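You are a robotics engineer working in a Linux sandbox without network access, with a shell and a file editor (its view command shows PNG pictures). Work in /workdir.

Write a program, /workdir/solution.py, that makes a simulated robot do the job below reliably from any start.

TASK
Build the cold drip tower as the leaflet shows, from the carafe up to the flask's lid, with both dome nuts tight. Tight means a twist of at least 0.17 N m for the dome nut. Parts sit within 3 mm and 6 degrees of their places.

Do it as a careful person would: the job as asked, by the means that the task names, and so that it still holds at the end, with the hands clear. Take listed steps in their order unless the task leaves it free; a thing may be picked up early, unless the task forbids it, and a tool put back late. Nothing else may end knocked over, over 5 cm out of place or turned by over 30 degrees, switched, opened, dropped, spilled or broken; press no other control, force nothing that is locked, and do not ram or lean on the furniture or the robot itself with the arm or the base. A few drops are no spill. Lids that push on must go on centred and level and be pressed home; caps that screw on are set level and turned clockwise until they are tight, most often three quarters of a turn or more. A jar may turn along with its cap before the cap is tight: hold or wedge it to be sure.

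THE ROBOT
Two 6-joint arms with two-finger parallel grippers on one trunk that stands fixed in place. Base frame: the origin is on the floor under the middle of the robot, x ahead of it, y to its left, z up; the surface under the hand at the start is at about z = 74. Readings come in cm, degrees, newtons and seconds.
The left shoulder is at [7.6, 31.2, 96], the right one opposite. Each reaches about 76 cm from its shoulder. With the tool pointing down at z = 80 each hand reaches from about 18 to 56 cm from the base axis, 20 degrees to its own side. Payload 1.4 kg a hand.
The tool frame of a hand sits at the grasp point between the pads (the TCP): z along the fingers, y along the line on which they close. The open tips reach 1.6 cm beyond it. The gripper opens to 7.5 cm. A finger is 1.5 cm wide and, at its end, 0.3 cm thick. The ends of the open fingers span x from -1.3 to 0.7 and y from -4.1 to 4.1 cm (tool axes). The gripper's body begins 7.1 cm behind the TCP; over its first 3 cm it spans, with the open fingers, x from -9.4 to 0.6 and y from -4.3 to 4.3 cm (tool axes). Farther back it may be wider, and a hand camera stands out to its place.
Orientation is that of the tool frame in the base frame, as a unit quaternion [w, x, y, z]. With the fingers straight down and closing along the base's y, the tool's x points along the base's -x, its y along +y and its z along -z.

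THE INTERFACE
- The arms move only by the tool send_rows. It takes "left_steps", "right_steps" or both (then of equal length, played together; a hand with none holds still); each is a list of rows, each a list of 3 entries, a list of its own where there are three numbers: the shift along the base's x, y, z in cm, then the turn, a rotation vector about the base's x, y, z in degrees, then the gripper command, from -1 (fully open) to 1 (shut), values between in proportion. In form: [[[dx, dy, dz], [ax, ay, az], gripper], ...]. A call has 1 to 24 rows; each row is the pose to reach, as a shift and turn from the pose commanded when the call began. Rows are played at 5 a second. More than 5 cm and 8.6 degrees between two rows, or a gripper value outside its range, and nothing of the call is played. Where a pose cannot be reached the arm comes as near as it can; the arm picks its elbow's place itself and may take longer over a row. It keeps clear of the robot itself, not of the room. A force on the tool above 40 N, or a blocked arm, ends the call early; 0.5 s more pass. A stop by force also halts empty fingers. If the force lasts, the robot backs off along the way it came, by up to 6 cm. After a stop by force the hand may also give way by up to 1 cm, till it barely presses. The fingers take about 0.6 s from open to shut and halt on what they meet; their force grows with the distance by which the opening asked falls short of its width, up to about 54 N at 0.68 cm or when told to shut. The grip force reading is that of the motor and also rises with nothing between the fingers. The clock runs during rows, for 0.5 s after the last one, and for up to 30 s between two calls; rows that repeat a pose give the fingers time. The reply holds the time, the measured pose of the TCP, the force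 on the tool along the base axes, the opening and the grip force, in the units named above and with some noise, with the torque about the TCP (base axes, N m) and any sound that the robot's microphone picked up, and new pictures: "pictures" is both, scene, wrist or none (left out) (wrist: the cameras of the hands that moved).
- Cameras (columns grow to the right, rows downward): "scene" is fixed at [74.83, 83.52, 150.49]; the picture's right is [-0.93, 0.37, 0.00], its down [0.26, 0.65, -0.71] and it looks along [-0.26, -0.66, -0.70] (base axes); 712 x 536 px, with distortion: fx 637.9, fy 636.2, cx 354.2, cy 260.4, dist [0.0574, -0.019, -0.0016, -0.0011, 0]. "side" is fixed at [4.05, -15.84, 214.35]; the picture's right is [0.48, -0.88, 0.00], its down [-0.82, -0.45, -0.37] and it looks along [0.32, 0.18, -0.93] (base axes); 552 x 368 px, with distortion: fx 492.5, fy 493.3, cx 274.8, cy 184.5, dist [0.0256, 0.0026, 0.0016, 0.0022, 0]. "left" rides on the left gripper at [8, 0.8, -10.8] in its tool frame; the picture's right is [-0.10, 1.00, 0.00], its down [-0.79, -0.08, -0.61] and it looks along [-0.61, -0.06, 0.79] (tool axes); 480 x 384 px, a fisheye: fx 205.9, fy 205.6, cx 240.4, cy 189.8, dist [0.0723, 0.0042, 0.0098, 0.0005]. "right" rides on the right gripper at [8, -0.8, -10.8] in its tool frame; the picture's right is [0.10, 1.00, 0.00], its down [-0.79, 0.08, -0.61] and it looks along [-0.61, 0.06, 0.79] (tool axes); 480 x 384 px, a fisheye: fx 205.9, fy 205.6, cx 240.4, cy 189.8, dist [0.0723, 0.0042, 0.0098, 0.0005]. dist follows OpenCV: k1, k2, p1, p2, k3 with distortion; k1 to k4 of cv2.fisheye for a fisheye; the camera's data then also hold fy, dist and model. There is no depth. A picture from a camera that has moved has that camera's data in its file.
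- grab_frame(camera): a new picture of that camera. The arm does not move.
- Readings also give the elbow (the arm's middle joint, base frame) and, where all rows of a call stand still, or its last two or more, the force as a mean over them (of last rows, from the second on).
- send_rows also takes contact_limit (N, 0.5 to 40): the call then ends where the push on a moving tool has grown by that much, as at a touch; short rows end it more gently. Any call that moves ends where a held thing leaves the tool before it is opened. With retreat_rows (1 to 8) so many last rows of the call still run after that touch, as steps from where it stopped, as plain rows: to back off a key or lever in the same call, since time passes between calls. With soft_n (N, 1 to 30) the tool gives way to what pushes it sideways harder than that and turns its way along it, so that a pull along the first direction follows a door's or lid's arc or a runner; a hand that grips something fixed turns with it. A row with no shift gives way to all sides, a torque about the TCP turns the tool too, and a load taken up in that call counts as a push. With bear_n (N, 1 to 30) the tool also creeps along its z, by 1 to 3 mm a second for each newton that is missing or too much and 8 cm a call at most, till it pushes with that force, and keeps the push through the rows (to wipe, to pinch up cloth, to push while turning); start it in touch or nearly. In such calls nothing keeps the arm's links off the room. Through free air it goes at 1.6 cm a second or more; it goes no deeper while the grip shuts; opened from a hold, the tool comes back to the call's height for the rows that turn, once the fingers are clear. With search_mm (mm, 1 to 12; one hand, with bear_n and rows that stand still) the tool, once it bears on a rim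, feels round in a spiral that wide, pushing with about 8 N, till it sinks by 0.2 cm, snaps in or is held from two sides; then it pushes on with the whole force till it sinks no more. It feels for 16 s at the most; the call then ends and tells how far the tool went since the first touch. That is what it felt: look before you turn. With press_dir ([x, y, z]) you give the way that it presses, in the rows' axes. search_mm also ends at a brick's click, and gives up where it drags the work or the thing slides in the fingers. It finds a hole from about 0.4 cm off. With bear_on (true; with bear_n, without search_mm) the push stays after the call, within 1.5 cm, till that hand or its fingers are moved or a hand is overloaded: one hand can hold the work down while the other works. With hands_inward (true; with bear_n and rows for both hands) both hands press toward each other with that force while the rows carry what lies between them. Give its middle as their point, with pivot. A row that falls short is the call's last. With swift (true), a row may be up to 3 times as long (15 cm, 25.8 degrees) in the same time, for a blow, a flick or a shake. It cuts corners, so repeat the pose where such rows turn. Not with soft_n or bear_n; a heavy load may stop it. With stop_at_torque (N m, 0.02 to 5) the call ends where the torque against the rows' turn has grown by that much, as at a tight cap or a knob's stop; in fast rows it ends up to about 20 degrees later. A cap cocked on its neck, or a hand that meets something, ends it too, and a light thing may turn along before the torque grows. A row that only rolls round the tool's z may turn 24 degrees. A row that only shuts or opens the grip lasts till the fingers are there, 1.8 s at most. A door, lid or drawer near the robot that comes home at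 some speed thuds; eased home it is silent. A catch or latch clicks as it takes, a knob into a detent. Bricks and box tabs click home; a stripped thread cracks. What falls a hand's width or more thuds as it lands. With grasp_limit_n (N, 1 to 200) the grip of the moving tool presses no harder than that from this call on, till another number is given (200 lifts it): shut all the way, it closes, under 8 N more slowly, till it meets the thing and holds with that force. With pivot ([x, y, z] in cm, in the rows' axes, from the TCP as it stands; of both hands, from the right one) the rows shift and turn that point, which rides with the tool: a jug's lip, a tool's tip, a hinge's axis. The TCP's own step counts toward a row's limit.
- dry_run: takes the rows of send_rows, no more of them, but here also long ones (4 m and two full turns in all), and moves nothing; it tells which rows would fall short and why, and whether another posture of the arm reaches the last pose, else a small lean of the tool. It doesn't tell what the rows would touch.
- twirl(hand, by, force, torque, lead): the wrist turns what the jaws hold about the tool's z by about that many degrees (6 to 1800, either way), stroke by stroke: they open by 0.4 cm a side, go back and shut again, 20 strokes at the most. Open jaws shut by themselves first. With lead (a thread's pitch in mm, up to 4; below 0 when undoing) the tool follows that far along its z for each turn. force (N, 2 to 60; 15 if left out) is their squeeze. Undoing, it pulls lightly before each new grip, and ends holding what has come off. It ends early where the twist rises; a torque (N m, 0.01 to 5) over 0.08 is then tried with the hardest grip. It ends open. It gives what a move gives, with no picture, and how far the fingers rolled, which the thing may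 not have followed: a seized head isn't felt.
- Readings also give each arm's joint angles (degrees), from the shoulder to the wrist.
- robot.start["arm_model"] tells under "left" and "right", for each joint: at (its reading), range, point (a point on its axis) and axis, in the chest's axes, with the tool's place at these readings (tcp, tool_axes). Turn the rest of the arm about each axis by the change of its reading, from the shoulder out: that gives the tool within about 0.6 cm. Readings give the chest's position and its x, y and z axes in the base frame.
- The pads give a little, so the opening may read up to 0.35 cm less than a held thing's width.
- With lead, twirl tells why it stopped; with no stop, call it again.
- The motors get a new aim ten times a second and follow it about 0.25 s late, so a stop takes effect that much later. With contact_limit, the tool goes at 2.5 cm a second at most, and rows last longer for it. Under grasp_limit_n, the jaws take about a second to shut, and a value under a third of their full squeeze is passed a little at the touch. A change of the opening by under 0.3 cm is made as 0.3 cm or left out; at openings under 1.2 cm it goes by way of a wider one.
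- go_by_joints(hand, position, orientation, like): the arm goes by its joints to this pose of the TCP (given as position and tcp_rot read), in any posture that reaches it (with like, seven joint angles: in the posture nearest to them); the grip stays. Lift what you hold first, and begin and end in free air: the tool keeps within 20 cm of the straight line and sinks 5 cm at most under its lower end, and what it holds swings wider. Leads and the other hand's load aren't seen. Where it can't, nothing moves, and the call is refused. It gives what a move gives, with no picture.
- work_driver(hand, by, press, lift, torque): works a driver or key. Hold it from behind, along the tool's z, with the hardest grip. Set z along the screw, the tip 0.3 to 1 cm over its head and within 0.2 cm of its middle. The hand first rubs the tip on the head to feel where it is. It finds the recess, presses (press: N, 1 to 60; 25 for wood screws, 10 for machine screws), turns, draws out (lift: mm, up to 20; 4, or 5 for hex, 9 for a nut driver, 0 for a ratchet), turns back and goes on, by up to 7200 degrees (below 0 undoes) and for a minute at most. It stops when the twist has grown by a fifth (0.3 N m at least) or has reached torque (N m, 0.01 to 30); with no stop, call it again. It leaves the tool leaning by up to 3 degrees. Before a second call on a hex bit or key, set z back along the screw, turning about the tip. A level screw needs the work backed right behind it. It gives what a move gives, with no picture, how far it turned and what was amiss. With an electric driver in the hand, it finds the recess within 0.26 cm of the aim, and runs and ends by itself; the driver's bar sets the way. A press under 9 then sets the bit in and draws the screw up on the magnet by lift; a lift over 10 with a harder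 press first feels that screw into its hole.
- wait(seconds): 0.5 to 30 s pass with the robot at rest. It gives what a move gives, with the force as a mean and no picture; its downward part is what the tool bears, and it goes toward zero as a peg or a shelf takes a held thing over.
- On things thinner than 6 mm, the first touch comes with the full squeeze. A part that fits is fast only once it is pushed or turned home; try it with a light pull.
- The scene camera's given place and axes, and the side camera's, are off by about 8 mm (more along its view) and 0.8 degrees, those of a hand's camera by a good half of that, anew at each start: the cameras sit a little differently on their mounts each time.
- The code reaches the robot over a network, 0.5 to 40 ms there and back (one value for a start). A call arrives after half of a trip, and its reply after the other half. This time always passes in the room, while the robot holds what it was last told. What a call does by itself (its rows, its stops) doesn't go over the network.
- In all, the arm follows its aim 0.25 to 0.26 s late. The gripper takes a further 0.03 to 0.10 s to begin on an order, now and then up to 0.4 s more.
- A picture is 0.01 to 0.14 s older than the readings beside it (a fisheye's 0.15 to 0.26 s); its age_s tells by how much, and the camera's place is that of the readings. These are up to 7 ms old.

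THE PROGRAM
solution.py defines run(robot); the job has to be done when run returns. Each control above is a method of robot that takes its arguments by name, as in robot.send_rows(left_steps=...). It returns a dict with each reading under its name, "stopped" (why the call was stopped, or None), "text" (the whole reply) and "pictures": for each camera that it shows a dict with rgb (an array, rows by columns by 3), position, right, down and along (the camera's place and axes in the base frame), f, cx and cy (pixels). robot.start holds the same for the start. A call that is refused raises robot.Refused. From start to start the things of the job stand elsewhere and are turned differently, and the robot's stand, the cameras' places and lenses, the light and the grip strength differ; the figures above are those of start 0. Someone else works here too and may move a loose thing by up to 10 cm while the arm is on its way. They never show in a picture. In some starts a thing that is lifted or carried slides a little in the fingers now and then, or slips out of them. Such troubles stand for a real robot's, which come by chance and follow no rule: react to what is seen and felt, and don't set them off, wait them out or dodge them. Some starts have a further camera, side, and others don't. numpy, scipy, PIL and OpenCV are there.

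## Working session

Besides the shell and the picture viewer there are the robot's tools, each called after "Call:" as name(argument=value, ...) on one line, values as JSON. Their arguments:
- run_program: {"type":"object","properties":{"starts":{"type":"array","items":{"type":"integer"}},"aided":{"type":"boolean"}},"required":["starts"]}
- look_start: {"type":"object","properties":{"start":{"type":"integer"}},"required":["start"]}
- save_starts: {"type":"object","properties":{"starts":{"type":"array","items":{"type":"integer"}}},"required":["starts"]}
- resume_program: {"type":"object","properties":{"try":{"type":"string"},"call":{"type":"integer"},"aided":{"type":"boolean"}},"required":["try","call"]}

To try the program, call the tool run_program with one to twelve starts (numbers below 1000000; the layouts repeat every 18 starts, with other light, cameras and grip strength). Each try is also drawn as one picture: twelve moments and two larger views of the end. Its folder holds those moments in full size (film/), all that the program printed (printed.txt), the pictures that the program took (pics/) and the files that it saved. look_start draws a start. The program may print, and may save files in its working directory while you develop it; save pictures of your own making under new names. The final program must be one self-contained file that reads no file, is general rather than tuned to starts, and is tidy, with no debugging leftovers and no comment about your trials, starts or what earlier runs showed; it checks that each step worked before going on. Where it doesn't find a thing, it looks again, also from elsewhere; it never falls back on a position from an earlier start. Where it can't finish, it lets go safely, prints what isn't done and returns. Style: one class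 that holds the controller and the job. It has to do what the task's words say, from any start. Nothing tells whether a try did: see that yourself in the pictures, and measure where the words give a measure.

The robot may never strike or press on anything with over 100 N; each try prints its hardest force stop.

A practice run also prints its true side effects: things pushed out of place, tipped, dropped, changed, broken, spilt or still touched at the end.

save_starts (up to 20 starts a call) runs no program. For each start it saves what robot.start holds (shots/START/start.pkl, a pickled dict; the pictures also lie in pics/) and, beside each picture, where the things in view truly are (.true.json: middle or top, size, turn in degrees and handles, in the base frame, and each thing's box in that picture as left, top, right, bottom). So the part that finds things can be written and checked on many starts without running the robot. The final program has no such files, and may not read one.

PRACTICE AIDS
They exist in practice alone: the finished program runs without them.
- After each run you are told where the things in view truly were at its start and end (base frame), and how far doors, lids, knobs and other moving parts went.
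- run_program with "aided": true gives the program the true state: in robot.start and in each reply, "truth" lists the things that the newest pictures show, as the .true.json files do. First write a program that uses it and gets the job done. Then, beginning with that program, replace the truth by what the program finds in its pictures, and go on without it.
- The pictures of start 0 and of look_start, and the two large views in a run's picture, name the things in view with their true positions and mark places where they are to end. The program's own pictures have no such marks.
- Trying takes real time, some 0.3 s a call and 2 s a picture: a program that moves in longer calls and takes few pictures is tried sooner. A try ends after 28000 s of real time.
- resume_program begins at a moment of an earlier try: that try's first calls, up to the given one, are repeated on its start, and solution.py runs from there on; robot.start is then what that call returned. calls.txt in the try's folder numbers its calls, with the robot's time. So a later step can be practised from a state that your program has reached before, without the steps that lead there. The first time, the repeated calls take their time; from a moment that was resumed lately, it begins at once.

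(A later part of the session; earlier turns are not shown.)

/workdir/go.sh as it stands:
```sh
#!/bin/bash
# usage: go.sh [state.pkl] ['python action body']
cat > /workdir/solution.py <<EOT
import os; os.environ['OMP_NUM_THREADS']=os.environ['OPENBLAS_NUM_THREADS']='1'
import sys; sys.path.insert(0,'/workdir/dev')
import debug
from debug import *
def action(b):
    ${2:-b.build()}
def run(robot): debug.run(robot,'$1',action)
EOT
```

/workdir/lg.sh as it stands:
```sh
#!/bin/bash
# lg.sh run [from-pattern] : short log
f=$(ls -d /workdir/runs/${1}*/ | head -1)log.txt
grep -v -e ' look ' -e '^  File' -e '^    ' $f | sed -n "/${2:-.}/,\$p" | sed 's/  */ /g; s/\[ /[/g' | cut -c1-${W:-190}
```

```bash
cd /workdir && sed -n 470,900p dev/job.py
```

```text
        self.glide(side, [raised(self.tool(side), 4.5)], 1.5)
        if not self.look(side, thing).seen[0] or not self.holding(side):
            self.glide(side, [raised(self.tool(side), -4.3)], 1.5)
            self.let_go(side, thing)
            raise RuntimeError(f'the {thing.name} is not in the hand as it should be')
        thing.doubted = False
        if home[2, 3] < TABLE + 2 and lean_of(home) < 12:
            self.vacated.append((thing.name, home))

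    def holding(self, side):
        """Whether the fingers still stand as they did on what they took."""
        thing = self.held(side)
        return abs(self.gap(side) - thing.width) < (1.0 if thing.name == 'seal' or thing.how.inside else 0.6)

    def fetch(self, step):
        """Gets the part for a step into a hand that can finish the step, and gives it."""
        for _ in range(4):
            thing = self.held('left') or self.held('right')
            spare = [thing] if thing else [other for other in self.things if other.name == step.name and not among(other, self.tower)]
            scenes = [self.obstacles(None, other) for other in spare]
            sides = sides_for(step, scenes[0])
            if thing:
                options = [Record(thing=thing, how=thing.how, side=thing.holder, grasp=inverse(thing.grip), picking=3.0, dislike=0.0)]
                plans = [plan_transfer(options * (thing.holder in sides and thing.how is HANDLING[step.name]), step, scenes[0])]
            else:
                plans = [plan_transfer(grasps_on(other, [HANDLING[step.name]], sides, scene), step, scene)
                         for other, scene in zip(spare, scenes)]
            plan = max(plans, key=lambda plan: plan.score)
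            for other, scene in zip(spare, scenes):
                if plan.worst < (0.2 if thing else 0.7):
                    spots = spots_for(other, [t for t in self.things if t is not other], self.trays, self.vacated)
                    relay = plan_relay(options if thing else grasps_on(other, makeshifts(step.name), SIDES, scene), spots, sides, step, scene)
                    plan = relay if relay.worst > plan.worst + 0.15 else plan
            if plan.worst <= 0:
                break
            if not thing:
                self.pick(plan)
            if not plan.aside:
                return plan.thing
            self.stand(plan.thing, plan.aside)
        raise RuntimeError(f'no hand can take the {step.name} to its place')

    def stand(self, thing, step):
        """Stands a held part on a free spot."""
        side = thing.holder
        score, T = seat_pose(side, thing, thing.how, thing.grip, step, self.obstacles(None, thing))
        if score < 0:
            raise RuntimeError(f'the {thing.name} cannot be stood aside')
        self.make_way(side, [T, raised(T, 8)])
        self.travel(side, raised(T, 3.5))
        for height in (1.0, 0.4, -0.15):
            self.look(side, thing)
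            self.approach(side, self.above(thing, step, height), stride=0.5)
        self.let_go(side, thing)
        self.loosen(thing, spread_of(0.2, 0.15, 3, 0 if thing.shape.round else 2))
        thing.doubted = not self.look(side, thing).seen[0]

    # ------------------------------------------------------------ putting in place

    def misfit(self, thing, place):
        """The twist, about the thing's origin, that takes it to a place."""
        twist = twist_between(thing.T, place)
        twist[3:] = swing(thing.T[:3, 2], place[:3, 2])
        if not thing.shape.round:
            twist[5] = wrap(heading(place[:3, 0]) - heading(thing.T[:3, 0]), 180)
        return twist

    def height(self, thing, step):
        return thing.T[2, 3] - place_of(step)[2, 3]

    def above(self, thing, step, height):
        """The tool's pose that has a held thing so high over its place."""
        return twisted(thing.T, self.misfit(thing, raised(place_of(step), height))) @ inverse(thing.grip)

    def inspect(self, side, thing, support):
        """Looks at a thing and its support with both cameras."""
        if thing.holder and not self.holding(side):
            raise RuntimeError(f'the {thing.name} has left the fingers')
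        seen = list(zip(*(self.look(camera, support, thing).seen for camera in (side, OTHER[side]))))
        for one, results in zip((support, thing), seen):
            if False in results and True not in results:
                one.doubted = True
                raise RuntimeError(f'the {one.name} is not to be seen where it should be')

    def seat(self, side, thing, step):
        score, T = seat_pose(side, thing, thing.how, thing.grip, step, self.obstacles(None, thing))
        if score < 0:
            raise RuntimeError(f'the {thing.name} cannot be brought to its place')
        self.watch(side, [raised(T, step.entry), raised(T, step.entry + 3), T] + leaving(thing, thing.how, T),
                   place_of(step)[:3, 3] + step.entry * UP, thing.shape.radius if thing.shape.round else 7)
        self.travel(side, raised(T, step.entry + 2), stop_outside=True)
        self.loosen(thing, spread_of(0.15, 0.15, 2, 0 if thing.shape.round else 1.5))
        self.inspect(side, thing, step.support)
        for attempt in range(3):
            self.line_up(side, thing, step)
            lead = self.lag(side)
            if self.sink(side, thing, step, lead):
                if thing.how.press:
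                    self.press(side, self.tool(side), thing.how.press, lead)
                return self.approach(side, self.tool(side), lead)
        raise RuntimeError(f'the {thing.name} does not go in')

    def line_up(self, side, thing, step):
        """Comes down on the mouth of the seat in short legs, each of which makes up for what the cameras show."""
        if self.height(thing, step) < step.entry + 0.5:
            self.glide(side, [raised(self.tool(side), step.entry + 2 - self.height(thing, step))], 1.5)
        self.glide(side, [self.above(thing, step, step.entry + height) for height in (2.2, 1.5)], 2.2)
        self.inspect(side, thing, step.support)
        for height in (0.7, 0.5, 0.4, 0.35):
            self.approach(side, self.above(thing, step, step.entry + height))
            self.inspect(side, thing, step.support)
            miss = self.misfit(thing, place_of(step))
            if norm(miss[:2]) < 0.1 and norm(miss[3:]) < 1.5 and -miss[2] < step.entry + 0.9:
                break

    def sink(self, side, thing, step, lead):
        """Lets a thing down into its seat. False if it sticks on the way."""
        height, stalls = self.height(thing, step), 0
        while stalls < 3:
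            if stalls:
                self.wiggle(side, self.above(thing, step, height), lead, 1.5 + 1.5 * stalls, 0.1 + 0.15 * stalls)
            else:
                goal = max(step.entry - 0.7 if height > step.entry - 0.3 else height - 4, step.short - 0.7, -0.3)
                self.approach(side, self.above(thing, step, goal), lead, 0.5)
            self.loosen(thing, spread_of(0.08, 0.1, 1.5))
            self.inspect(side, thing, step.support)
            before, height = height, self.height(thing, step)
            if height < step.short + 0.15 or stalls and height < step.short + np.clip(0.4 * (step.entry - step.short), 0.25, 0.6):
                return True
            stalls = 0 if before - height > 0.3 else stalls + 1
        return False

    def press(self, side, T, force, lead):
        """Bears down at a true pose with this force, or with what the joints' range allows, and eases off again."""
        ramp = [twisted(leaning_on(side, self.aim(side, T), -newtons * UP), lead * [1, 1, 0, 1, 1, 1])
                for newtons in np.linspace(0, force, 2 + int(force / 2))]
        ramp = list(itertools.takewhile(lambda A: posture(side, A) and posture(side, A).margin > 1, ramp))
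        self.drive({side: steps_through([self.command[side]] + ramp + ramp[-1:] * 3 + ramp[::-2], 2.0, 4)})

    def press_home(self, side, seal, step):
        """Presses the seal home with the fingertips: first across its middle, then on the side that stays high."""
        force = 13.0
        for _ in range(8):
            before, slope = self.height(seal, step), (step.support.T[:3, 2] - seal.T[:3, 2]) * [1, 1, 0]
            lean = np.degrees(norm(slope))
            if before < 0.2 and lean < 3.5:
                return
            offset, gap = (1.7 * unit(slope), 0.0) if lean > 4 or lean > 2 and before < 0.6 else (np.zeros(3), 3.0)
            point = apply(seal.T, seal.shape.height * UP + offset @ seal.T[:3, :3])
            comfort, T = pressing_pose(side, point, gap, force, self.obstacles(None, seal))
            if comfort < 0:
                break
            self.watch(side, [T, raised(T, 3), leaning_on(side, T, -force * UP)], point, seal.shape.radius)
            self.travel(side, raised(T, 1.5), gap)
            self.inspect(side, seal, step.support)
            self.settle(side, raised(T, 0.5), 0.12, 0.3)
            lead = self.lag(side)
            self.press(side, raised(T, -before / 2), force, lead)
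            self.approach(side, raised(T, 2.0), lead)
            seal.T = twisted(seal.T, self.misfit(seal, place_of(step)) / 2)
            self.loosen(seal, spread_of(0.1, 0.1 + before / 2, 5))
            self.inspect(side, seal, step.support)
            force = min(force + (2 if before - self.height(seal, step) > 0.5 else 5), HARDEST_PRESS)
        raise RuntimeError('the seal does not go home')

    def swing_round(self, side, nut, step, tilt, azimuth, push, **options):
        """Swings the hand round a nut to this azimuth, bearing down with this force, once the fingers have opened or shut."""
        place, begin = raised(place_of(step), self.height(nut, step)), azimuth_of(self.tool(side))
        goals = [turning_pose(place, a, tilt) for a in np.linspace(begin, azimuth, 2 + int(abs(azimuth - begin) / 19))[1:]]
        rows = [twisted(self.aim(side, raised(T, SAG)), give(side, T, -push * UP)) for T in goals]
        self.drive({side: [self.command[side]] + rows + rows[-1:]}, swift=True, **options)

    def screw(self, side, nut, step):
        """Turns a nut down stroke by stroke, until it takes more than the twist that is asked for."""
        stroke = widest_stroke(side, place_of(step), self.obstacles(None, nut))
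        self.make_way(side, [turning_pose(place_of(step), a, stroke.tilt) for a in np.linspace(stroke.first, stroke.last, 7)])
        tilt, twists, idle = 180 - lean_of(self.tool(side)), [], []
        for _ in range(3600 // max(stroke.span, 60)):
            begin, low = azimuth_of(self.tool(side)), self.height(nut, step) < 0.25
            self.fingers[side] = 1.0
            for azimuth in np.linspace(begin, stroke.last, 2 + int(low * abs(begin - stroke.last) / 38))[1:]:
                self.swing_round(side, nut, step, tilt, azimuth, 1.5, grasp_limit_n=200 if low else nut.how.squeeze)
                (twists if low else idle).append(self.reply[side + '_torque'][2])
                self.note_stroke(side, nut, step, None)
                if np.median(([0] * 3 + twists)[-3:]) - np.median(idle or [0.05]) > NUT_TORQUE + 0.05:
                    return
            self.hand_over(nut, None)
            self.fingers[side], tilt = 1 - 2 * nut.how.opened / OPEN, stroke.tilt
            self.swing_round(side, nut, step, tilt, stroke.first, 0)
            self.loosen(nut, spread_of(0.03, 0.06, 0.5))
            if self.look(side, step.support, nut).seen[1] is False:
                nut.doubted = True
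                raise RuntimeError('the nut has come off its rod')
            self.settle(side, turning_pose(raised(place_of(step), self.height(nut, step)), stroke.first, tilt), 0.2, 0.2)
        raise RuntimeError('the nut does not get tight')

    def let_go(self, side, thing):
        self.hand_over(thing, None)
        self.set_fingers(side, thing.how.released)
        self.glide(side, leaving(thing, thing.how, self.tool(side)), 2.0)

    def check_seat(self, side, thing, step):
        """Looks at a thing that has been let go, to see that it is over its place."""
        thing.T = twisted(thing.T, self.misfit(thing, raised(place_of(step), step.short * (thing.name == 'seal'))) / 2)
        window = spread_of(0.12, 0.15 + abs(self.height(thing, step)) / 2, 1.5, 0 if thing.shape.round else 1)
        self.loosen(thing, window)
        seen = [self.sight(self.look(camera, step.support, without=thing), thing, window) for camera in (side, OTHER[side])]
        miss = self.misfit(thing, place_of(step))
        thing.doubted = True not in seen and not within(thing, step.support)
        if thing.doubted or norm(miss[:2]) > 0.4 or norm(miss[3:]) > (12 if thing.name == 'seal' else 5):
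            raise RuntimeError(f'the {thing.name} does not sit in its place')

    def in_seat(self, step):
        """The part that stands in the seat of this step, if one does."""
        for thing in self.things:
            miss = self.misfit(thing, place_of(step))
            if thing.name == step.name and not thing.holder and norm(miss[:2]) < 0.4 and abs(miss[2]) < step.short + 0.4:
                return thing if norm(miss[3:]) < (15 if thing.name == 'seal' else 5) else None
        return None

    def add_part(self, step):
        """Does one step of the leaflet, or what is left of it."""
        thing = self.in_seat(step)
        if thing is None:
            thing = self.fetch(step)
            side = thing.holder
            self.seat(side, thing, step)
        else:
            side = min(sides_for(step, self.obstacles(None, thing)), key=lambda side: norm(self.tool(side)[:3, 3] - thing.T[:3, 3]))
        if thing.name == 'nut':
            if not thing.holder:
                self.reach_nut(side, thing, step)
            self.screw(side, thing, step)
        if thing.holder or thing.name == 'nut':
            self.let_go(side, thing)
            self.check_seat(side, thing, step)
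        if thing.name == 'seal':
            self.press_home(side, thing, step)
        if self.height(thing, step) > 0.3:
            raise RuntimeError(f'the {thing.name} is not down in its place')
        self.tower.append(thing)

    def reach_nut(self, side, nut, step):
        """Brings the open fingers round a nut that sits on its rod."""
        stroke = widest_stroke(side, place_of(step), self.obstacles(None, nut))
        T = turning_pose(nut.T, stroke.first, stroke.tilt)
        nut.how = HANDLING['nut']
        self.make_way(side, [T, raised(T, 4)])
        self.travel(side, raised(T, 3.5), nut.how.opened)
        self.look(side, step.support, nut)
        self.settle(side, turning_pose(nut.T, stroke.first, stroke.tilt), 0.2, 0.2)

    # ------------------------------------------------------------ setting things right

    def find_again(self, thing):
        """Looks for a thing that may have moved: where it was, then round there, then all over the table."""
        side, spot = nearer_side(thing.T[:3, 3]), thing.T[:3, 3]
        window = spread_of(0.8, 0.8, 10, 5) if spot[2] > TABLE + 1 else spread_of(0.8, 0.2, 4, 5)
        self.loosen(thing, window)
        view = self.survey_from(side, spot, 0, without=thing)
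        if view and self.sight(view, thing, window):
            thing.doubted = False
            return
        self.forget(thing)
        self.search(spot, view)

    def find_tower(self):
        """Finds the base anew, and takes what is built on it along."""
        base = self.tower[0]
        for swerve, side in itertools.product((0, 30, -30), SIDES):
            view = self.survey_from(side, base.T[:3, 3], swerve, height=32)
            loose = [thing for thing in self.things if not among(thing, self.tower)]
            self.things = list(loose)
            if view:
                self.find(view, ['base'], base.T[:3, 3], 15)
            found, self.things = self.things[len(loose):], loose + self.tower
            if found:
                motion = twisted(base.T, self.misfit(base, found[0].T)) @ inverse(base.T)
                for thing in self.tower:
                    thing.T, thing.doubted = motion @ thing.T, False
                self.loosen_tower(0.4, 1.5)
                self.sight(view, base)
                return
        raise RuntimeError('cannot find the base')

    def recover(self):
        """Lets go of what is not properly held, and finds again what has left its known place."""
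        for side in SIDES:
            thing = self.held(side)
            if thing and not self.holding(side):
                self.hand_over(thing, None)
                thing.doubted = True
            elif thing and thing.doubted:
                self.loosen(thing, SLIP)
                thing.doubted = not self.look(side, thing).seen[0]
        if self.tower[0].doubted:
            self.find_tower()
        for thing in [thing for thing in self.things if thing.doubted and not thing.holder and not among(thing, self.tower)]:
            self.find_again(thing)
        self.search(self.tower[0].T[:3, 3])

    def persist(self, task, *arguments):
        """Does a task; after each trouble it takes stock and goes at it again."""
        for attempt in range(7):
            try:
                self.recover()
                return task(*arguments)
            except (RuntimeError, self.robot.Refused) as trouble:
                self.note(trouble)
                last = trouble
        raise RuntimeError(last)

    def note(self, trouble):
        print('Trying again:', trouble)

    # ------------------------------------------------------------ bringing the base within reach

    def move_base(self):
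        """Carries the base by its rods to where the hands can reach all of the tower, if they cannot where it stands."""
        base = self.tower[0]
        choice = choose_site(base, [thing for thing in self.things if thing is not base], self.trays, self.scene)
        if choice is None:
            return
        site, holds = choice
        self.make_way('left', [backed(rod_pose('left', base.T, holds['left']), distance) for distance in (0, 5)])
        for side in SIDES:
            self.travel(side, backed(rod_pose(side, base.T, holds[side]), 4), ROD_OPENING)
        for distance, side in itertools.product((1.0, 0.0), SIDES):
            if self.look(side, base).seen[0] is False:
                base.doubted = True
                raise RuntimeError('the base is not where it was')
            self.settle(side, backed(rod_pose(side, base.T, holds[side]), distance), 0.2, 0.5)
        try:
            self.set_both_fingers(0, grasp_limit_n=200)
            if not all(0.3 < self.gap(side) < 1.9 for side in SIDES):
                raise RuntimeError('the fingers missed the rods')
            self.carry(base, site, holds)
        finally:
            base.doubted = True
            self.set_both_fingers(ROD_OPENING)
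            self.drive({side: eased_steps([T, raised(backed(T, 4), 1)], 2.0) for side, T in self.command.items()})

    def set_both_fingers(self, gap, **options):
        self.fingers = dict.fromkeys(SIDES, 1 - 2 * gap / OPEN)
        self.drive({side: [self.command[side]] * 3 for side in SIDES}, **options)

    def carry(self, base, site, holds):
        """Takes up the base's weight with both hands, carries it low over the table and sets it down."""
        leads = {side: self.lag(side) for side in SIDES}

        def move(stages):
            self.drive({side: [twisted(leaning_on(side, self.aim(side, rod_pose(side, T, holds[side])), share * BASE_WEIGHT / 2 * UP), leads[side])
                               for T, share in stages] for side in SIDES})
            base.T = stages[-1][0]
            self.note_carry(holds)

        lifting = [(0, 0.3), (0, 0.7), (0.1, 1), (0.4, 1), (0.7, 1), (1, 1), (1, 1)]
        move([(raised(base.T, height * CARRY_HEIGHT), share) for height, share in lifting])
        twist = twist_between(base.T, raised(site, CARRY_HEIGHT))
        move([(twisted(base.T, twist * t * t * (3 - 2 * t)), 1) for t in np.linspace(0, 1, 10 + int(norm(twist[:3]) + norm(twist[3:]) / 4))])
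        move([(raised(site, height * CARRY_HEIGHT), share) for height, share in lifting[::-1] + [(0, 0), (0, 0)]])

    # ------------------------------------------------------------ the whole job

    def calibrate(self, view):
        self.cast[view.side] = table_chroma(view)
        view.tone[..., 1:] -= self.cast[view.side]
        self.mount[view.side] = fit_mount(view, self.mount[view.side], self.gap(view.side))
        view.eye = self.tool(view.side) @ self.mount[view.side]

    def survey(self):
        """Finds the base and the trays from above the rods, then the parts on each tray."""
        self.drive({side: eased_steps([T, pose(tool_axes(0, 25), [*T[:2, 3], 106])], 4.0) for side, T in self.command.items()})
        for count, (x, y, azimuth, tilt) in enumerate(LOOKOUTS):
            goals = {side: pose(tool_axes(azimuth * sign, tilt), [x, 5 + y * sign, 106]) for side, sign in OUTWARD.items()}
            self.drive({side: eased_steps([self.command[side], T], 4.0) + [T] for side, T in goals.items()})
            for side in SIDES:
                view = self.view(side)
                if count == 0:
                    self.calibrate(view)
                for thing in self.things:
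                    self.sight(view, thing)
                if self.missing(['base']):
                    self.find(view, ['base'], np.array([50, 6]), 26)
                if not any(tray.T[1, 3] * OUTWARD[side] > 0 for tray in self.trays):
                    self.find(view, ['tray'], np.array([48, 5 + 30 * OUTWARD[side]]), 24)
            if self.things and len(self.trays) == 2:
                break
        else:
            raise RuntimeError('cannot find the base and the two trays')
        self.tower = self.things[:1]
        self.trays.sort(key=lambda tray: -tray.T[1, 3])
        self.room = room_round(self.trays[1])
        for side, tray, groups in zip(SIDES, self.trays, (KIT[3:7], KIT[:3] + KIT[7:])):
            view = self.survey_from(side, tray.T[:3, 3], 0)
            for group in groups if view else ():
                self.find(view, group, tray.T[:3, 3] + [3, 0, 0], 28 if group[0] == 'shelf' else 20)
        self.search(self.trays[1].T[:3, 3] + [12, 0, 0])

    def withdraw(self):
        """Stands down whatever is still held, and takes both hands well away from the tower."""
        for side in SIDES:
            try:
                thing = self.held(side)
                if thing and self.holding(side):
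                    scene = self.obstacles(None, thing)
                    spots = spots_for(thing, [other for other in self.things if other is not thing], self.trays, self.vacated)
                    steps = [step_aside(thing.name, spot) for spot in spots[:30]]
                    for step in sorted(steps, key=lambda step: -seat_pose(side, thing, thing.how, thing.grip, step, scene)[0])[:1]:
                        self.stand(thing, step)
                self.rest(side, self.obstacles(side))
            except (RuntimeError, self.robot.Refused) as trouble:
                print(f'The {side} hand stays where it is:', trouble)

    def build(self):
        try:
            self.survey()
            if len(self.tower) == 1:
                self.persist(self.move_base)
            while len(self.tower) <= len(LEAFLET):
                self.persist(self.add_part, next_step(self.tower))
            print('The tower is built.')
        except (RuntimeError, self.robot.Refused) as trouble:
            print(f'Stopped: {trouble}. Not done:', ', '.join(name for name, *_ in LEAFLET[max(len(self.tower) - 1, 0):]))
        self.withdraw()
```

```bash
cd /workdir && cat dev/debug.py dev/show.py dev/site3.py dev/world.py
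```

```text
# dev wrapper: logs, saves frames and states; uses truth where a detector is missing
import sys,os,pickle,time,traceback,json
sys.path.insert(0,'/workdir/dev')
from job import *
import dv,world
np.set_printoptions(precision=2,suppress=True,linewidth=200)
class Counting:
    def __init__(s,robot,n=0): s.r=robot; s.n=n; s.start=robot.start; s.Refused=robot.Refused; s.last=None
    def __getattr__(s,k):
        def f(**kw):
            s.n+=1; s.last=getattr(s.r,k)(**kw); return s.last
        return f
KNOWN={'time','stopped','text','pictures','truth','chest position','chest axes'}
class Dev(TowerBuilder):
    nframe=0; truth=None
    def say(s,*a): print(f'[{s.robot.n} {s.reply["time"]:.0f}s]',*a,file=open('log.txt','a'))
    def view(s,side):
        v=super().view(side); r=s.robot.last; s.truth=r.get('truth'); s.lastpic=r['pictures'][side]; s.lastview=v; return v
    def dump(s,tag):
        v=s.lastview; pic=dict(s.lastpic)
        rec=dict(cam=v.side,tag=tag,pic=pic,truth=s.truth,read={k:x for k,x in s.reply.items() if k not in('pictures','text','truth')},eye=s.tool(v.side)@s.mount[v.side],mount=s.mount[v.side],cast=s.cast[v.side],
                 things=[(t.name,t.T.copy(),t.holder) for t in s.things+s.trays],tools={h:s.tool(h) for h in SIDES},call=s.robot.n)
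        pickle.dump(rec,open(f'f{s.nframe:03d}.pkl','wb')); s.nframe+=1
    def true_of(s,t):
        c=[x for x in s.truth or [] if dv.NAMES.get(x['name'])==t.name]
        m=apply(t.T,[0,0,t.shape.height/2])
        return min(c,key=lambda x:norm(m-x['centre'])) if c else None
    def off(s,t):
        x=s.true_of(t)
        if x is None: return ''
        return f'err{apply(t.T,[0,0,t.shape.height/2])-x["centre"]} lean {lean_of(t.T):.1f}/{x["tilt"]}'
    def sight(s,view,thing,window=None):
        import job
        keep=job.fit_thing; out=[]
        job.fit_thing=lambda *a:(out.append(keep(*a)),out[-1])[1]
        try: r=super().sight(view,thing,window)
        finally: job.fit_thing=keep
        s.shares.append(f'{thing.name[:4]}{"*"*bool(thing.holder)}:'+('-' if not out or out[0] is None else f'{out[0].share:.2f}/{out[0].tint:.1f}/{out[0].count:.0f}')+{True:'',False:'!',None:'?'}[r])
        return r
    shares=[]
    def look(s,side,*things,**k):
        s.shares=[]; r=super().look(side,*things,**k)
        s.say(f'  f{s.nframe} look',side[0],' '.join(s.shares),s.off(things[-1]) if things else ''); s.dump('look'); r.dumped=1; s.moved(); return r
    def moved(s):
        known=vars(s).setdefault('seen_at',[])
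        for x in s.truth or []:
            n=dv.NAMES.get(x['name']); c=[t for t in s.things if t.name==n]
            if c and not any(t.holder for t in c) and min(norm(apply(t.T,[0,0,t.shape.height/2])-x['centre']) for t in c)>2 and (n,x['centre']) not in known:
                known.append((n,x['centre'])); s.say('TRUTH elsewhere',n,x['centre'],'tilt',x['tilt'],'yaw',x['yaw'])
    def check_seat(s,side,thing,step):
        s.step=step
        try: return super().check_seat(side,thing,step)
        finally: s.say('  check',s.shares[-1],s.off(thing)); s.dump('check'); s.report(side,thing,step.support)
    def inspect(s,side,thing,support):
        try: super().inspect(side,thing,support)
        finally: s.report(side,thing,support)
    def report(s,side,thing,support):
        a,b=s.true_of(thing),s.true_of(support)
        s.say('   miss',s.misfit(thing,place_of(s.step)),'true',None if not(a and b) else (np.array(a['centre'])-[0,0,a['size'][2]/2]-np.array(b['centre'])+[0,0,b['size'][2]/2]-s.step.support.T[:3,:3]@s.step.offset),a and a['tilt'],'F',s.reply[side+'_contact_force'],'lag',twist_between(s.reading(side),s.command[side])[:3],'gap',s.gap(side))
    def seat(s,side,thing,step): s.say('seat',thing.name); return super().seat(side,thing,step)
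    def stand(s,thing,step): s.say('STAND',thing.name,step.support.T[:3,3]); return super().stand(thing,step)
    def pick(s,plan):
        thing=plan.thing; T=thing.T@plan.grasp; s.say('pick',thing.name,plan.side,'az %.0f tilt %.0f worst %.1f'%(azimuth_of(T),180-lean_of(T),plan.worst),thing.T[:3,3]); super().pick(plan)
        s.say(' gap',s.gap(plan.side),'grip moved',twist_between(inverse(plan.grasp),thing.grip))
    def note_stroke(s,side,nut,step,cut):
        r=s.reply; x=s.true_of(nut)
        s.say('     stroke az %.0f'%azimuth_of(s.tool(side)),'tq',r[side+'_torque'],'F',r[side+'_contact_force'],'gap',s.gap(side),'grip',r[side+'_gripper_force'],'h %.2f'%s.height(nut,step),x and (x['centre'][2],x['yaw']))
    def note_carry(s,holds):
        if s.aided: s.truth=s.robot.grab_frame(camera='scene').get('truth')
        x=s.true_of(s.tower[0]); s.say(' carry',s.tower[0].T[:3,3],'%.0f'%heading(s.tower[0].T[:3,0]),x and (x['centre'],x['yaw'],x['tilt'],x['foot_top_z'][0]),*[(twist_between(s.tool(h),rod_pose(h,s.tower[0].T,holds[h])),s.reply[h+'_contact_force']) for h in SIDES])
    def note(s,trouble):
        s.say('TROUBLE',repr(trouble),' < '.join(f'{f.name}:{f.lineno}' for f in traceback.extract_tb(trouble.__traceback__)[::-1] if 'debug' not in f.filename))
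        s.ntrouble=getattr(s,'ntrouble',0)+1; s.save(f't{s.ntrouble}')
    def press(s,side,T,force,lead): s.say('  press',force,'tilt %.0f'%(180-lean_of(T)),s.gap(side)); super().press(side,T,force,lead)
    def screw(s,*a):
        if s.skip_nuts: s.say('screw skipped'); a[2].offset[2]+=.65; return
        super().screw(*a); s.say('tight')
    skip_nuts=False
    def wiggle(s,*a): s.say('   wiggle',a[-2:]); super().wiggle(*a)
    def let_go(s,side,thing): s.say('let go'); super().let_go(side,thing)
    def find_again(s,thing): s.say('FIND AGAIN',thing.name,thing.T[:3,3]); super().find_again(thing)
    def find_tower(s): s.say('FIND TOWER'); super().find_tower(); s.say(s.off(s.tower[0]))
    def take(s,reply):
        super().take(reply)
        for k,v in reply.items():
            if k not in KNOWN and not k.startswith(('left_','right_')): s.say('REPLY',k,v)
    def play(s,paths,**o):
        c=super().play(paths,**o)
        if c: s.say('CUT',c)
        return c
    def save(s,tag=None):
        st={k:v for k,v in vars(s).items() if k not in('robot','reply','lastview','lastpic')}; st['old_reply']={k:x for k,x in s.reply.items() if k not in('pictures','truth')}
        pickle.dump((s.robot.n,st),open(f'state_{tag or len(s.tower)-1}.pkl','wb')); s.say('== saved',tag or len(s.tower)-1)
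    def add_part(s,step): s.step=step; super().add_part(step); s.save()
    def move_base(s): super().move_base(); s.save()
    def survey(s):
        if not s.tower: super().survey(); s.save('survey')
    def find(s,view,names,*a):
        n=len(s.P); s.shares=[]; super().find(view,names,*a)
        s.say(f'  f{s.nframe} find',view.side[0],names,' '.join(s.shares),' | '.join(f'{t.name} '+(s.off(t) if t.name!='tray' else f'{t.T[:2,3]} {heading(t.T[:3,0]):.0f}') for t in s.things+s.trays if t.slot.start>=n))
        if getattr(view,'dumped',0)==0: s.dump('find'); view.dumped=1
def run(robot,resume=None,action=None):
    R=Counting(robot); b=Dev(R)
    if resume:
        R.n,st=pickle.load(open(resume,'rb')); vars(b).update(st)
        for t in b.things+b.trays:
            t.shape=SHAPES[t.name]; t.doubted=getattr(t,'doubted',False)
            if hasattr(t,'how') and t.how.tilts==HANDLING[t.name].tilts: t.how=HANDLING[t.name]
    t=time.time(); b.aided='truth' in robot.start
    try: (action or Dev.build)(b)
    except Exception as e: traceback.print_exc(file=open('log.txt','a')); print(repr(e),'at part',len(b.tower)); b.save('end')
    if b.aided:
        T=robot.grab_frame(camera='scene').get('truth'); json.dump(T,open('final.json','w'))
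    print('parts',len(b.tower)-1,'wall',round(time.time()-t),'cpu',round(time.process_time()))
def offline(path):
    n,st=pickle.load(open(path,'rb')); b=Dev.__new__(Dev); vars(b).update(st); b.reply=st.get('old_reply'); b.robot=Record(n=n)
    for t in b.things+b.trays: t.shape=SHAPES[t.name]
    return b
# show.py run name half frames...   : patches round a thing with the estimated outlines (top row: bare)
from dv import *
import glob
def frame(run,i):
    d=glob.glob(f'/workdir/runs/{run}*')[0]; f=pickle.load(open(f'{d}/f{i:03d}.pkl','rb'))
    v=make_view(f['pic'],f['eye'],f['cast']); v.side=f['cam']; v.f_=f
    v.B=[body(n,T) for n,T,h in f['things'] if n!='tray']
    for b,(n,T,h) in zip(v.B,[t for t in f['things'] if t[0]!='tray']): b.holder=h
    v.H=[Record(T=T,shape=hand_shape(h,round(float(np.clip(f['read'][h+'_finger_gap'],0,7.5)),1))) for h,T in f['tools'].items()]
    return v
if __name__=='__main__':
    run,name,half=sys.argv[1],sys.argv[2],float(sys.argv[3]); cols=[]
    ids=list(map(int,sys.argv[4:])); n=min(440,1760//len(ids))
    for i in ids:
        v=frame(run,i)
        if name=='all':
            cols.append(overlay(v,v.B,2 if len(ids)<3 else 1,others=v.B+v.H,flip=True)); continue
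        b=max([b for b in v.B if b.name==name.rstrip('-')],key=lambda b:b.T[2,3]*(-1 if name[-1]=='-' else 1))
        a=patch(v,b,half,b.shape.height/2,n,dots=False); c=patch(v,b,half,b.shape.height/2,n,others=v.B+v.H)
        cv2.putText(a,f'f{i} {v.side}',(3,14),0,.5,(255,255,0)); cols.append(np.vstack([a,c]))
    if name=='all' and len(cols)>3:
        cols+=[cols[0]*0]*(-len(cols)%3); cols=[np.vstack([np.hstack(cols[k:k+3]) for k in range(0,len(cols),3)])]
    cv2.imwrite('/workdir/v/s.png',np.hstack(cols)[...,::-1])
from world import *
from multiprocessing import Pool
def sc(room): return lambda balls: Record(balls=balls,room=room,errors={h:np.zeros(18) for h in SHOULDERS})
def f(s):
    B,tr=layout(s); room=room_round(tr[1]); base=[b for b in B if b.name=='base'][0]; t=time.time(); parts=[b for b in B if b is not base]; S=sc(room)
    out=f'{s:2d} {site_comfort(base.T,parts,S):4.1f} {base.T[:2,3]} {heading(base.T[:3,0]):.0f}'
    c=choose_site(base,parts,tr,S)
    if c: base.T=c[0]; out+=f' -> {site_comfort(base.T,parts,S):4.1f} {base.T[:2,3]} {heading(base.T[:3,0]):.0f} '+' '.join(str(list(vars(h).values())) for h in c[1].values())
    out+=' %.0fs\n   '%(time.time()-t); tower=[base]; vac=[]
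    while len(tower)<16:
        step=next_step(tower); c=[b for b in B if b.name==step.name and not among(b,tower)]
        def scene(b): return S(balls_of([o for o in B if o is not b]))
        sides=sides_for(step,scene(c[0])); P=[plan_transfer(grasps_on(b,[HANDLING[b.name]],sides,scene(b)),step,scene(b)) for b in c]; k=int(np.argmax([p.score for p in P])); p=P[k]; b=c[k]
        def show(p): return f'{p.side[0]}{180-lean_of(p.grasp):.0f}:{p.worst:.1f}' if p.worst>0 else '--'
        out+=f' {step.name[:2]} {show(p)}'
        if p.worst<.6:
            r=plan_relay(grasps_on(b,makeshifts(b.name),SIDES,scene(b)),spots_for(b,[o for o in B if o is not b],tr,vac),sides,step,scene(b))
            out+=f' [RELAY {show(r)} {r.aside and r.aside.support.T[:3,3]}]'
        vac.append((b.name,b.T)); b.T=place_of(step); tower.append(b)
    return out+' %.0fs'%(time.time()-t)
if __name__=='__main__':
    with Pool(2) as P: print('\n'.join(P.map(f,list(map(int,sys.argv[1:])) or range(18),1)))
from dv import *
from plan import *
def layout(s):
    B=truth_bodies(start_frames(s)[0]['truth'])
    v=[b for b in B if b.name=='valve'][0]; f=[b for b in B if b.name=='filter'][0]
    def tray(b,off):
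        R=yaw(wrap(heading(b.T[:3,0]),180) ); R=R if R[0,1]>0 else R@yaw(180)
        return body('tray',pose(R,(b.T[:3,3]+R@[0,off,0])*[1,1,0]+[0,0,74]))
    for b in B:
        if b.shape.round: b.T0=b.T.copy()
    tr=[tray([b for b in B if b.name=='filter'][0],0),tray(v,7.3)]; tr[0].T[:3,:3]=yaw(90)
    for b in B:
        if b.shape.round: b.T[:3,:3]=np.eye(3)
    return B,tr
def scene_of(B,room): return Record(balls=balls_of(B),room=room,errors={h:np.zeros(18) for h in SHOULDERS})
SEQ=[('carafe',0,1.75),('collar',0,9.44),('shelf',0,13.5),('beaker',0,13.5),('filter',0,15.0),('dish',0,20.04),('spacer',1,14.7),('spacer',-1,14.7),('shelf',0,25.2),('nut',1,26.4),('nut',-1,26.4),('valve',0,24.23),('seal',0,26.77),('flask',0,26.27),('lid',0,35.12)]
def feas(s,baseT=None,show=True):
    B,tr=layout(s); room=room_round(tr[1]); base=[b for b in B if b.name=='base'][0]
    if baseT is not None: base.T=baseT
    done=[];out=[]
    for nm,x,z in SEQ:
        place=base.T@pose(None,[7.8*x,0,z]); entry=27.6-z if nm in('shelf','spacer','nut') else HANDLING[nm].entry
        c=[b for b in B if b.name==nm and not any(b is d for d in done)]
        P=[(plan_transfer(b,place,entry,scene_of([o for o in B if o is not b],room)),b) for b in c]
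        p,b=max(P,key=lambda p:p[0].score); b.T=place; done.append(b)
        out.append((nm,getattr(p,'side','-')[0],getattr(p,'worst',-9),lean_of(p.grasp@pose(turn([180,0,0]))) if hasattr(p,'grasp') else 0))
    if show: print('%2d'%s,' '.join(f'{n[:3]}:{h}{t:.0f}{"*" if w<.9 else " "}{w:4.1f}' for n,h,w,t in out))
    return out
if __name__=='__main__':
    for s in range(18):
        t=time.time()
        try: feas(s)
        except Exception as e: print(s,repr(e))
    print(time.time()-t)
```

```bash
cd /workdir && nproc && free -g | head -2 && python3 -c "
import sys; sys.path.insert(0,'dev'); import debug" && ./go.sh '' 'b.skip_nuts=True; b.build()' && cat solution.py && python3 -m pyflakes dev/job.py 2>/dev/null | grep -v 'may be undefined' | head
```

```text
2
               total        used        free      shared  buff/cache   available
Mem:               3           0           3           0           0           3
import os; os.environ['OMP_NUM_THREADS']=os.environ['OPENBLAS_NUM_THREADS']='1'
import sys; sys.path.insert(0,'/workdir/dev')
import debug
from debug import *
def action(b):
    b.skip_nuts=True; b.build()
def run(robot): debug.run(robot,'',action)
```

Call:
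run_program(starts=[3,1,2,11], aided=true)

```text
start 3: the program ran to its end; ended at 214 s after 135 calls; force stops 0; side effects: none; picture: runs/039_start3/film.png
truly, at the start (base frame, cm): drip tower base middle [62.8, 3.7, 87.8], turned 0.0 degrees; small carafe middle [62.7, 40.1, 78.7], turned -89.0 degrees; drip collar middle [53.2, 39.8, 75.5], turned -89.0 degrees; tower shelf middle [67.8, -36.5, 76.0], turned 93.0 degrees; tower shelf middle [55.2, -29.1, 76.2], turned -90.0 degrees; spacer tube middle [48.0, -19.1, 79.6], turned -90.0 degrees; spacer tube middle [48.0, -39.1, 79.6], turned -90.0 degrees; grounds beaker middle [62.9, 31.6, 78.0], turned -89.0 degrees; stem filter middle [54.1, 30.1, 76.7], turned 95.0 degrees; spreader dish middle [53.6, 22.8, 75.2], turned -89.0 degrees; drip valve middle [46.5, -29.1, 76.4], turned -90.0 degrees; flask seal middle [43.8, 35.6, 75.5], turned -89.0 degrees; water flask middle [63.1, 23.1, 79.1], turned -89.0 degrees; flask lid middle [44.0, 26.6, 75.9], turned -89.0 degrees; dome nut middle [42.3, -21.6, 75.6], turned 90.0 degrees; dome nut middle [42.3, -36.6, 75.6], turned 90.0 degrees
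truly, at the end (base frame, cm): drip tower base middle [59.8, 4.4, 87.8], turned 4.0 degrees; small carafe middle [62.7, 40.1, 78.7], turned -89.0 degrees; drip collar middle [53.2, 39.8, 75.5], turned -89.0 degrees; tower shelf middle [67.8, -36.5, 76.0], turned 93.0 degrees; tower shelf middle [55.2, -29.1, 76.2], turned -90.0 degrees; spacer tube middle [48.0, -19.1, 79.6], turned -90.0 degrees; spacer tube middle [48.0, -39.1, 79.6], turned -90.0 degrees; grounds beaker middle [62.9, 31.6, 78.0], turned -89.0 degrees; stem filter middle [54.1, 30.1, 76.7], turned 95.0 degrees; spreader dish middle [53.6, 22.8, 75.2], turned -89.0 degrees; drip valve middle [46.5, -29.1, 76.4], turned -90.0 degrees; flask seal middle [43.8, 35.6, 75.5], turned -89.0 degrees; water flask middle [63.1, 23.1, 79.1], turned -89.0 degrees; flask lid middle [44.0, 26.6, 75.9], turned -89.0 degrees; dome nut middle [42.3, -21.6, 75.6], turned 90.0 degrees; dome nut middle [42.3, -36.6, 75.6], turned 90.0 degrees
Stopped: stopped in row 7 (right hand): the arm was blocked; the commanded pose is now the measured one. Not done: carafe, collar, shelf, beaker, filter, dish, spacer, spacer, shelf, nut, nut, valve, seal, flask, lid
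parts 0 wall 254 cpu 34

start 1: the program ran to its end; ended at 257 s after 168 calls; force stops 0; side effects: none; picture: runs/039_start1/film.png
truly, at the start (base frame, cm): drip tower base middle [44.9, 5.9, 87.8], turned -33.0 degrees; small carafe middle [52.7, 45.9, 78.7], turned -94.0 degrees; drip collar middle [43.2, 46.5, 75.5], turned -94.0 degrees; tower shelf middle [57.0, -20.7, 76.1], turned -80.0 degrees; tower shelf middle [46.1, -24.1, 76.2], turned -91.0 degrees; spacer tube middle [39.0, -14.0, 79.6], turned -91.0 degrees; spacer tube middle [38.8, -34.0, 79.6], turned -91.0 degrees; grounds beaker middle [52.1, 37.4, 78.0], turned -94.0 degrees; stem filter middle [45.0, 39.1, 76.7], turned -112.0 degrees; spreader dish middle [42.1, 29.5, 75.2], turned -94.0 degrees; drip valve middle [37.4, -24.0, 76.4], turned -91.0 degrees; flask seal middle [33.5, 43.1, 75.5], turned -94.0 degrees; water flask middle [51.6, 29.0, 79.1], turned -94.0 degrees; flask lid middle [32.9, 34.1, 75.9], turned -94.0 degrees; dome nut middle [33.3, -16.4, 75.6], turned 89.0 degrees; dome nut middle [33.2, -31.4, 75.6], turned 89.0 degrees
truly, at the end (base frame, cm): drip tower base middle [44.9, 5.9, 87.8], turned -33.0 degrees; small carafe middle [46.5, 47.4, 78.7], turned -89.0 degrees; drip collar middle [41.2, 46.5, 75.5], turned -85.0 degrees; tower shelf middle [57.0, -20.7, 76.1], turned -80.0 degrees; tower shelf middle [46.1, -24.1, 76.2], turned -91.0 degrees; spacer tube middle [39.0, -14.0, 79.6], turned -91.0 degrees; spacer tube middle [38.8, -34.0, 79.6], turned -91.0 degrees; grounds beaker middle [52.1, 37.4, 78.0], turned -94.0 degrees; stem filter middle [45.0, 39.1, 76.7], turned -112.0 degrees; spreader dish middle [42.1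, 29.5, 75.2], turned -94.0 degrees; drip valve middle [37.4, -24.0, 76.4], turned -91.0 degrees; flask seal middle [33.5, 43.1, 75.5], turned -94.0 degrees; water flask middle [51.6, 29.0, 79.1], turned -94.0 degrees; flask lid middle [32.9, 34.1, 75.9], turned -94.0 degrees; dome nut middle [33.3, -16.4, 75.6], turned 89.0 degrees; dome nut middle [33.2, -31.4, 75.6], turned 89.0 degrees
Stopped: cannot find: carafe. Not done: carafe, collar, shelf, beaker, filter, dish, spacer, spacer, shelf, nut, nut, valve, seal, flask, lid
parts 0 wall 299 cpu 35

start 2: the program ran to its end; ended at 801 s after 695 calls; force stops 0; side effects: none; picture: runs/039_start2/film.png
truly, at the start (base frame, cm): drip tower base middle [38.2, 8.0, 87.8], turned -140.0 degrees; small carafe middle [43.7, 44.9, 78.7], turned -95.0 degrees; drip collar middle [34.2, 45.8, 75.5], turned -95.0 degrees; tower shelf middle [48.9, -17.4, 76.1], turned -111.0 degrees; tower shelf middle [35.4, -20.7, 76.2], turned 82.0 degrees; spacer tube middle [29.6, -13.9, 79.6], turned -94.0 degrees; spacer tube middle [28.3, -33.8, 79.6], turned -94.0 degrees; grounds beaker middle [43.0, 36.5, 78.0], turned -95.0 degrees; stem filter middle [32.3, 39.0, 76.7], turned 59.0 degrees; spreader dish middle [32.8, 28.8, 75.2], turned -95.0 degrees; drip valve middle [27.5, -23.7, 76.4], turned -94.0 degrees; flask seal middle [24.4, 42.6, 75.5], turned -95.0 degrees; water flask middle [42.2, 28.0, 79.1], turned -95.0 degrees; flask lid middle [23.6, 33.6, 75.9], turned -95.0 degrees; dome nut middle [23.8, -16.0, 75.6], turned 86.0 degrees; dome nut middle [22.8, -31.0, 75.6], turned 86.0 degrees
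truly, at the end (base frame, cm): drip tower base middle [38.2, 8.0, 87.8], turned -140.0 degrees; small carafe middle [38.2, 8.0, 79.9], turned -129.0 degrees; drip collar middle [38.2, 8.0, 84.4], turned 23.0 degrees; tower shelf middle [38.2, 8.0, 88.1], turned 40.0 degrees; tower shelf middle [38.2, 8.0, 99.8], turned 40.0 degrees; spacer tube middle [44.1, 12.9, 93.9], turned -104.0 degrees; spacer tube middle [32.2, 3.0, 93.9], turned 27.0 degrees; grounds beaker middle [38.2, 7.9, 91.1], turned -106.0 degrees; stem filter middle [38.2, 7.8, 91.4], turned 10.0 degrees; spreader dish middle [38.2, 7.8, 94.9], turned -112.0 degrees; drip valve middle [38.1, 8.0, 100.2], turned -152.0 degrees; flask seal middle [38.0, 8.0, 102.0], turned 134.0 degrees; water flask middle [38.0, 8.0, 106.0], turned -129.0 degrees; flask lid middle [38.0, 7.9, 111.6], turned -144.0 degrees; dome nut middle [44.1, 13.0, 102.3], turned 165.0 degrees; dome nut middle [32.2, 2.9, 102.3], turned 9.0 degrees
The tower is built.
parts 15 wall 1302 cpu 98

start 11: the program ran to its end; ended at 257 s after 137 calls; force stops 0; side effects: none; picture: runs/039_start11/film.png
truly, at the start (base frame, cm): drip tower base middle [49.3, 2.0, 87.8], turned 13.0 degrees; small carafe middle [58.5, 41.9, 78.7], turned -89.0 degrees; drip collar middle [47.4, 40.9, 75.5], turned -45.0 degrees; tower shelf middle [50.5, -14.0, 75.4], turned 176.0 degrees; tower shelf middle [51.7, -29.9, 76.2], turned -96.0 degrees; spacer tube middle [45.5, -19.2, 79.6], turned -96.0 degrees; spacer tube middle [43.5, -39.1, 79.6], turned -96.0 degrees; grounds beaker middle [58.7, 33.4, 78.0], turned -89.0 degrees; stem filter middle [49.2, 33.2, 76.7], turned -89.0 degrees; spreader dish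 middle [49.4, 24.7, 75.2], turned -89.0 degrees; drip valve middle [43.0, -29.0, 76.4], turned -96.0 degrees; flask seal middle [39.6, 37.5, 75.5], turned -89.0 degrees; water flask middle [58.9, 24.9, 79.1], turned -89.0 degrees; flask lid middle [39.8, 28.5, 75.9], turned -89.0 degrees; dome nut middle [39.6, -21.2, 75.6], turned 84.0 degrees; dome nut middle [38.1, -36.1, 75.6], turned 84.0 degrees
truly, at the end (base frame, cm): drip tower base middle [44.7, 1.5, 87.8], turned 17.0 degrees; small carafe middle [58.5, 41.9, 78.7], turned -89.0 degrees; drip collar middle [47.4, 40.9, 75.5], turned -45.0 degrees; tower shelf middle [50.5, -14.0, 75.4], turned 176.0 degrees; tower shelf middle [51.7, -29.9, 76.2], turned -96.0 degrees; spacer tube middle [45.5, -19.2, 79.6], turned -96.0 degrees; spacer tube middle [43.5, -39.1, 79.6], turned -96.0 degrees; grounds beaker middle [58.7, 33.4, 78.0], turned -89.0 degrees; stem filter middle [49.2, 33.2, 76.7], turned -89.0 degrees; spreader dish middle [49.4, 24.7, 75.2], turned -89.0 degrees; drip valve middle [43.0, -29.0, 76.4], turned -96.0 degrees; flask seal middle [39.6, 37.5, 75.5], turned -89.0 degrees; water flask middle [58.9, 24.9, 79.1], turned -89.0 degrees; flask lid middle [39.8, 28.5, 75.9], turned -89.0 degrees; dome nut middle [39.6, -21.2, 75.6], turned 84.0 degrees; dome nut middle [38.1, -36.1, 75.6], turned 84.0 degrees
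Stopped: stopped in row 7 (left hand): the arm was blocked; the commanded pose is now the measured one. Not done: carafe, collar, shelf, beaker, filter, dish, spacer, spacer, shelf, nut, nut, valve, seal, flask, lid
parts 0 wall 314 cpu 62
```

```bash
cd /workdir; W=260 ./lg.sh 039_start3 | head -70
```

```text
[1 2s] REPLY left joints allow a turn about the tool's z of [90.0, -160.0]
[1 2s] REPLY right joints allow a turn about the tool's z of [100.0, -140.0]
[2 4s] REPLY left joints allow a turn about the tool's z of [110.0, -130.0]
[2 4s] REPLY right joints allow a turn about the tool's z of [110.0, -140.0]
[3 4s] f0 find l ['base'] base:0.81/0.8/136 base err[-0.26 -0.07 -0. ] lean 0.0/0
[3 4s] f1 find l ['tray'] tray:0.92/0.7/66 tray [54.35 31.11] 91
[4 4s] f1 find r ['tray'] tray:0.82/0.7/64 tray [53.91 -29. ] 90
[5 9s] REPLY left joints allow a turn about the tool's z of [120.0, -120.0]
[6 9s] f3 find l ['flask', 'beaker', 'carafe'] flas:0.86/0.7/81 beak:0.85/0.8/74 cara:0.89/0.8/53 flask err[0.12 0.22 0.05] lean 0.0/0 | beaker err[0.14 0.21 -0.01] lean 0.0/0 | carafe err[0.22 0.23 -0.03] lean 0.1/0
[6 9s] f3 find l ['dish', 'collar', 'filter'] dish:1.00/1.0/59 coll:1.00/1.0/55 filt:0.96/1.0/48 dish err[0.2 0.29 0.05] lean 0.0/0 | collar err[0.23 0.29 -0.01] lean 0.0/0 | filter err[0.27 0.29 0.04] lean 0.1/0
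[6 9s] f3 find l ['seal'] seal:0.98/1.0/48 seal err[0.2 0.25 0.02] lean 0.0/0
[6 9s] f3 find l ['lid'] lid:0.70/1.0/83 lid err[0.26 0.24 0.04] lean 0.0/0
[7 12s] REPLY right joints allow a turn about the tool's z of [120.0, -120.0]
[8 12s] f4 find r ['shelf', 'shelf'] shel:0.99/1.0/142 shel:0.96/0.8/113 shelf err[0.2 0.16 -0.17] lean 0.2/0 | shelf err[0.39 0.14 -0.38] lean 8.7/9
[8 12s] f4 find r ['spacer', 'spacer'] spac:0.93/0.9/58 spac:0.98/0.9/58 spacer err[0.19 0.17 0.05] lean 0.1/0 | spacer err[0.11 0.17 0.05] lean 0.0/0
[8 12s] f4 find r ['valve'] valv:0.96/1.0/60 valve err[0.17 0.13 -0.01] lean 0.1/0
[8 12s] f4 find r ['nut', 'nut'] nut:1.00/0.9/40 nut:1.00/1.0/42 nut err[0.23 0.23 -0.02] lean 0.0/0 | nut err[0.16 0.12 -0.02] lean 0.0/0
[8 12s] == saved survey
[9 22s] REPLY left joints allow a turn about the tool's z of [110.0, -120.0]
[10 26s] REPLY right joints allow a turn about the tool's z of [120.0, -110.0]
[12 28s] REPLY left joints allow a turn about the tool's z of [110.0, -120.0]
[14 30s] REPLY right joints allow a turn about the tool's z of [120.0, -110.0]
[16 31s] REPLY left joints allow a turn about the tool's z of [110.0, -120.0]
[18 32s] REPLY right joints allow a turn about the tool's z of [120.0, -110.0]
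[19 34s] REPLY left joints allow a turn about the tool's z of [110.0, -120.0]
[19 34s] REPLY right joints allow a turn about the tool's z of [120.0, -110.0]
[20 36s] REPLY left joints allow a turn about the tool's z of [110.0, -120.0]
[20 36s] REPLY right joints allow a turn about the tool's z of [120.0, -110.0]
[20 36s] REPLY stops so far 1
[20 36s] REPLY stopped in row 7 (left hand) the arm was blocked; the commanded pose is now the measured one
[20 36s] CUT stopped in row 7 (left hand): the arm was blocked; the commanded pose is now the measured one
[21 38s] REPLY left joints allow a turn about the tool's z of [110.0, -120.0]
[21 38s] REPLY right joints allow a turn about the tool's z of [120.0, -110.0]
[21 38s] REPLY stops so far 1
[22 40s] REPLY left joints allow a turn about the tool's z of [110.0, -120.0]
[22 40s] REPLY right joints allow a turn about the tool's z of [120.0, -110.0]
[22 40s] REPLY stops so far 1
[22 40s] TROUBLE RuntimeError('stopped in row 7 (left hand): the arm was blocked; the commanded pose is now the measured one') drive:306 < move:821 < carry:827 < move_base:806 < persist:776
[22 40s] == saved t1
[22 40s] FIND TOWER
[23 40s] REPLY left joints allow a turn about the tool's z of [110.0, -120.0]
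[23 40s] REPLY stops so far 1
[24 44s] REPLY left joints allow a turn about the tool's z of [120.0, -120.0]
[24 44s] REPLY stops so far 1
[25 44s] f9 find l ['base'] base:0.82/0.9/206 base err[0.39 0.19 0. ] lean 0.0/0
[25 44s] err[0.38 0.19 0. ] lean 0.0/0
[26 51s] REPLY left joints allow a turn about the tool's z of [110.0, -120.0]
[26 51s] REPLY stops so far 1
[27 52s] REPLY right joints allow a turn about the tool's z of [120.0, -110.0]
[27 52s] REPLY stops so far 1
[28 54s] REPLY right joints allow a turn about the tool's z of [120.0, -110.0]
[28 54s] REPLY stops so far 1
[30 56s] REPLY left joints allow a turn about the tool's z of [110.0, -120.0]
[30 56s] REPLY stops so far 1
[32 57s] REPLY right joints allow a turn about the tool's z of [120.0, -110.0]
[32 57s] REPLY stops so far 1
[33 58s] REPLY right joints allow a turn about the tool's z of [120.0, -110.0]
[33 58s] REPLY stops so far 1
[34 59s] REPLY right joints allow a turn about the tool's z of [120.0, -110.0]
[34 59s] REPLY stops so far 1
[36 60s] REPLY left joints allow a turn about the tool's z of [110.0, -120.0]
[36 60s] REPLY stops so far 1
[38 62s] REPLY right joints allow a turn about the tool's z of [120.0, -110.0]
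[38 62s] REPLY stops so far 1
[39 63s] REPLY left joints allow a turn about the tool's z of [110.0, -120.0]
[39 63s] REPLY right joints allow a turn about the tool's z of [120.0, -110.0]
[39 63s] REPLY stops so far 1
[40 66s] REPLY left joints allow a turn about the tool's z of [110.0, -120.0]
[40 66s] REPLY right joints allow a turn about the tool's z of [120.0, -110.0]
[40 66s] REPLY stops so far 2
```

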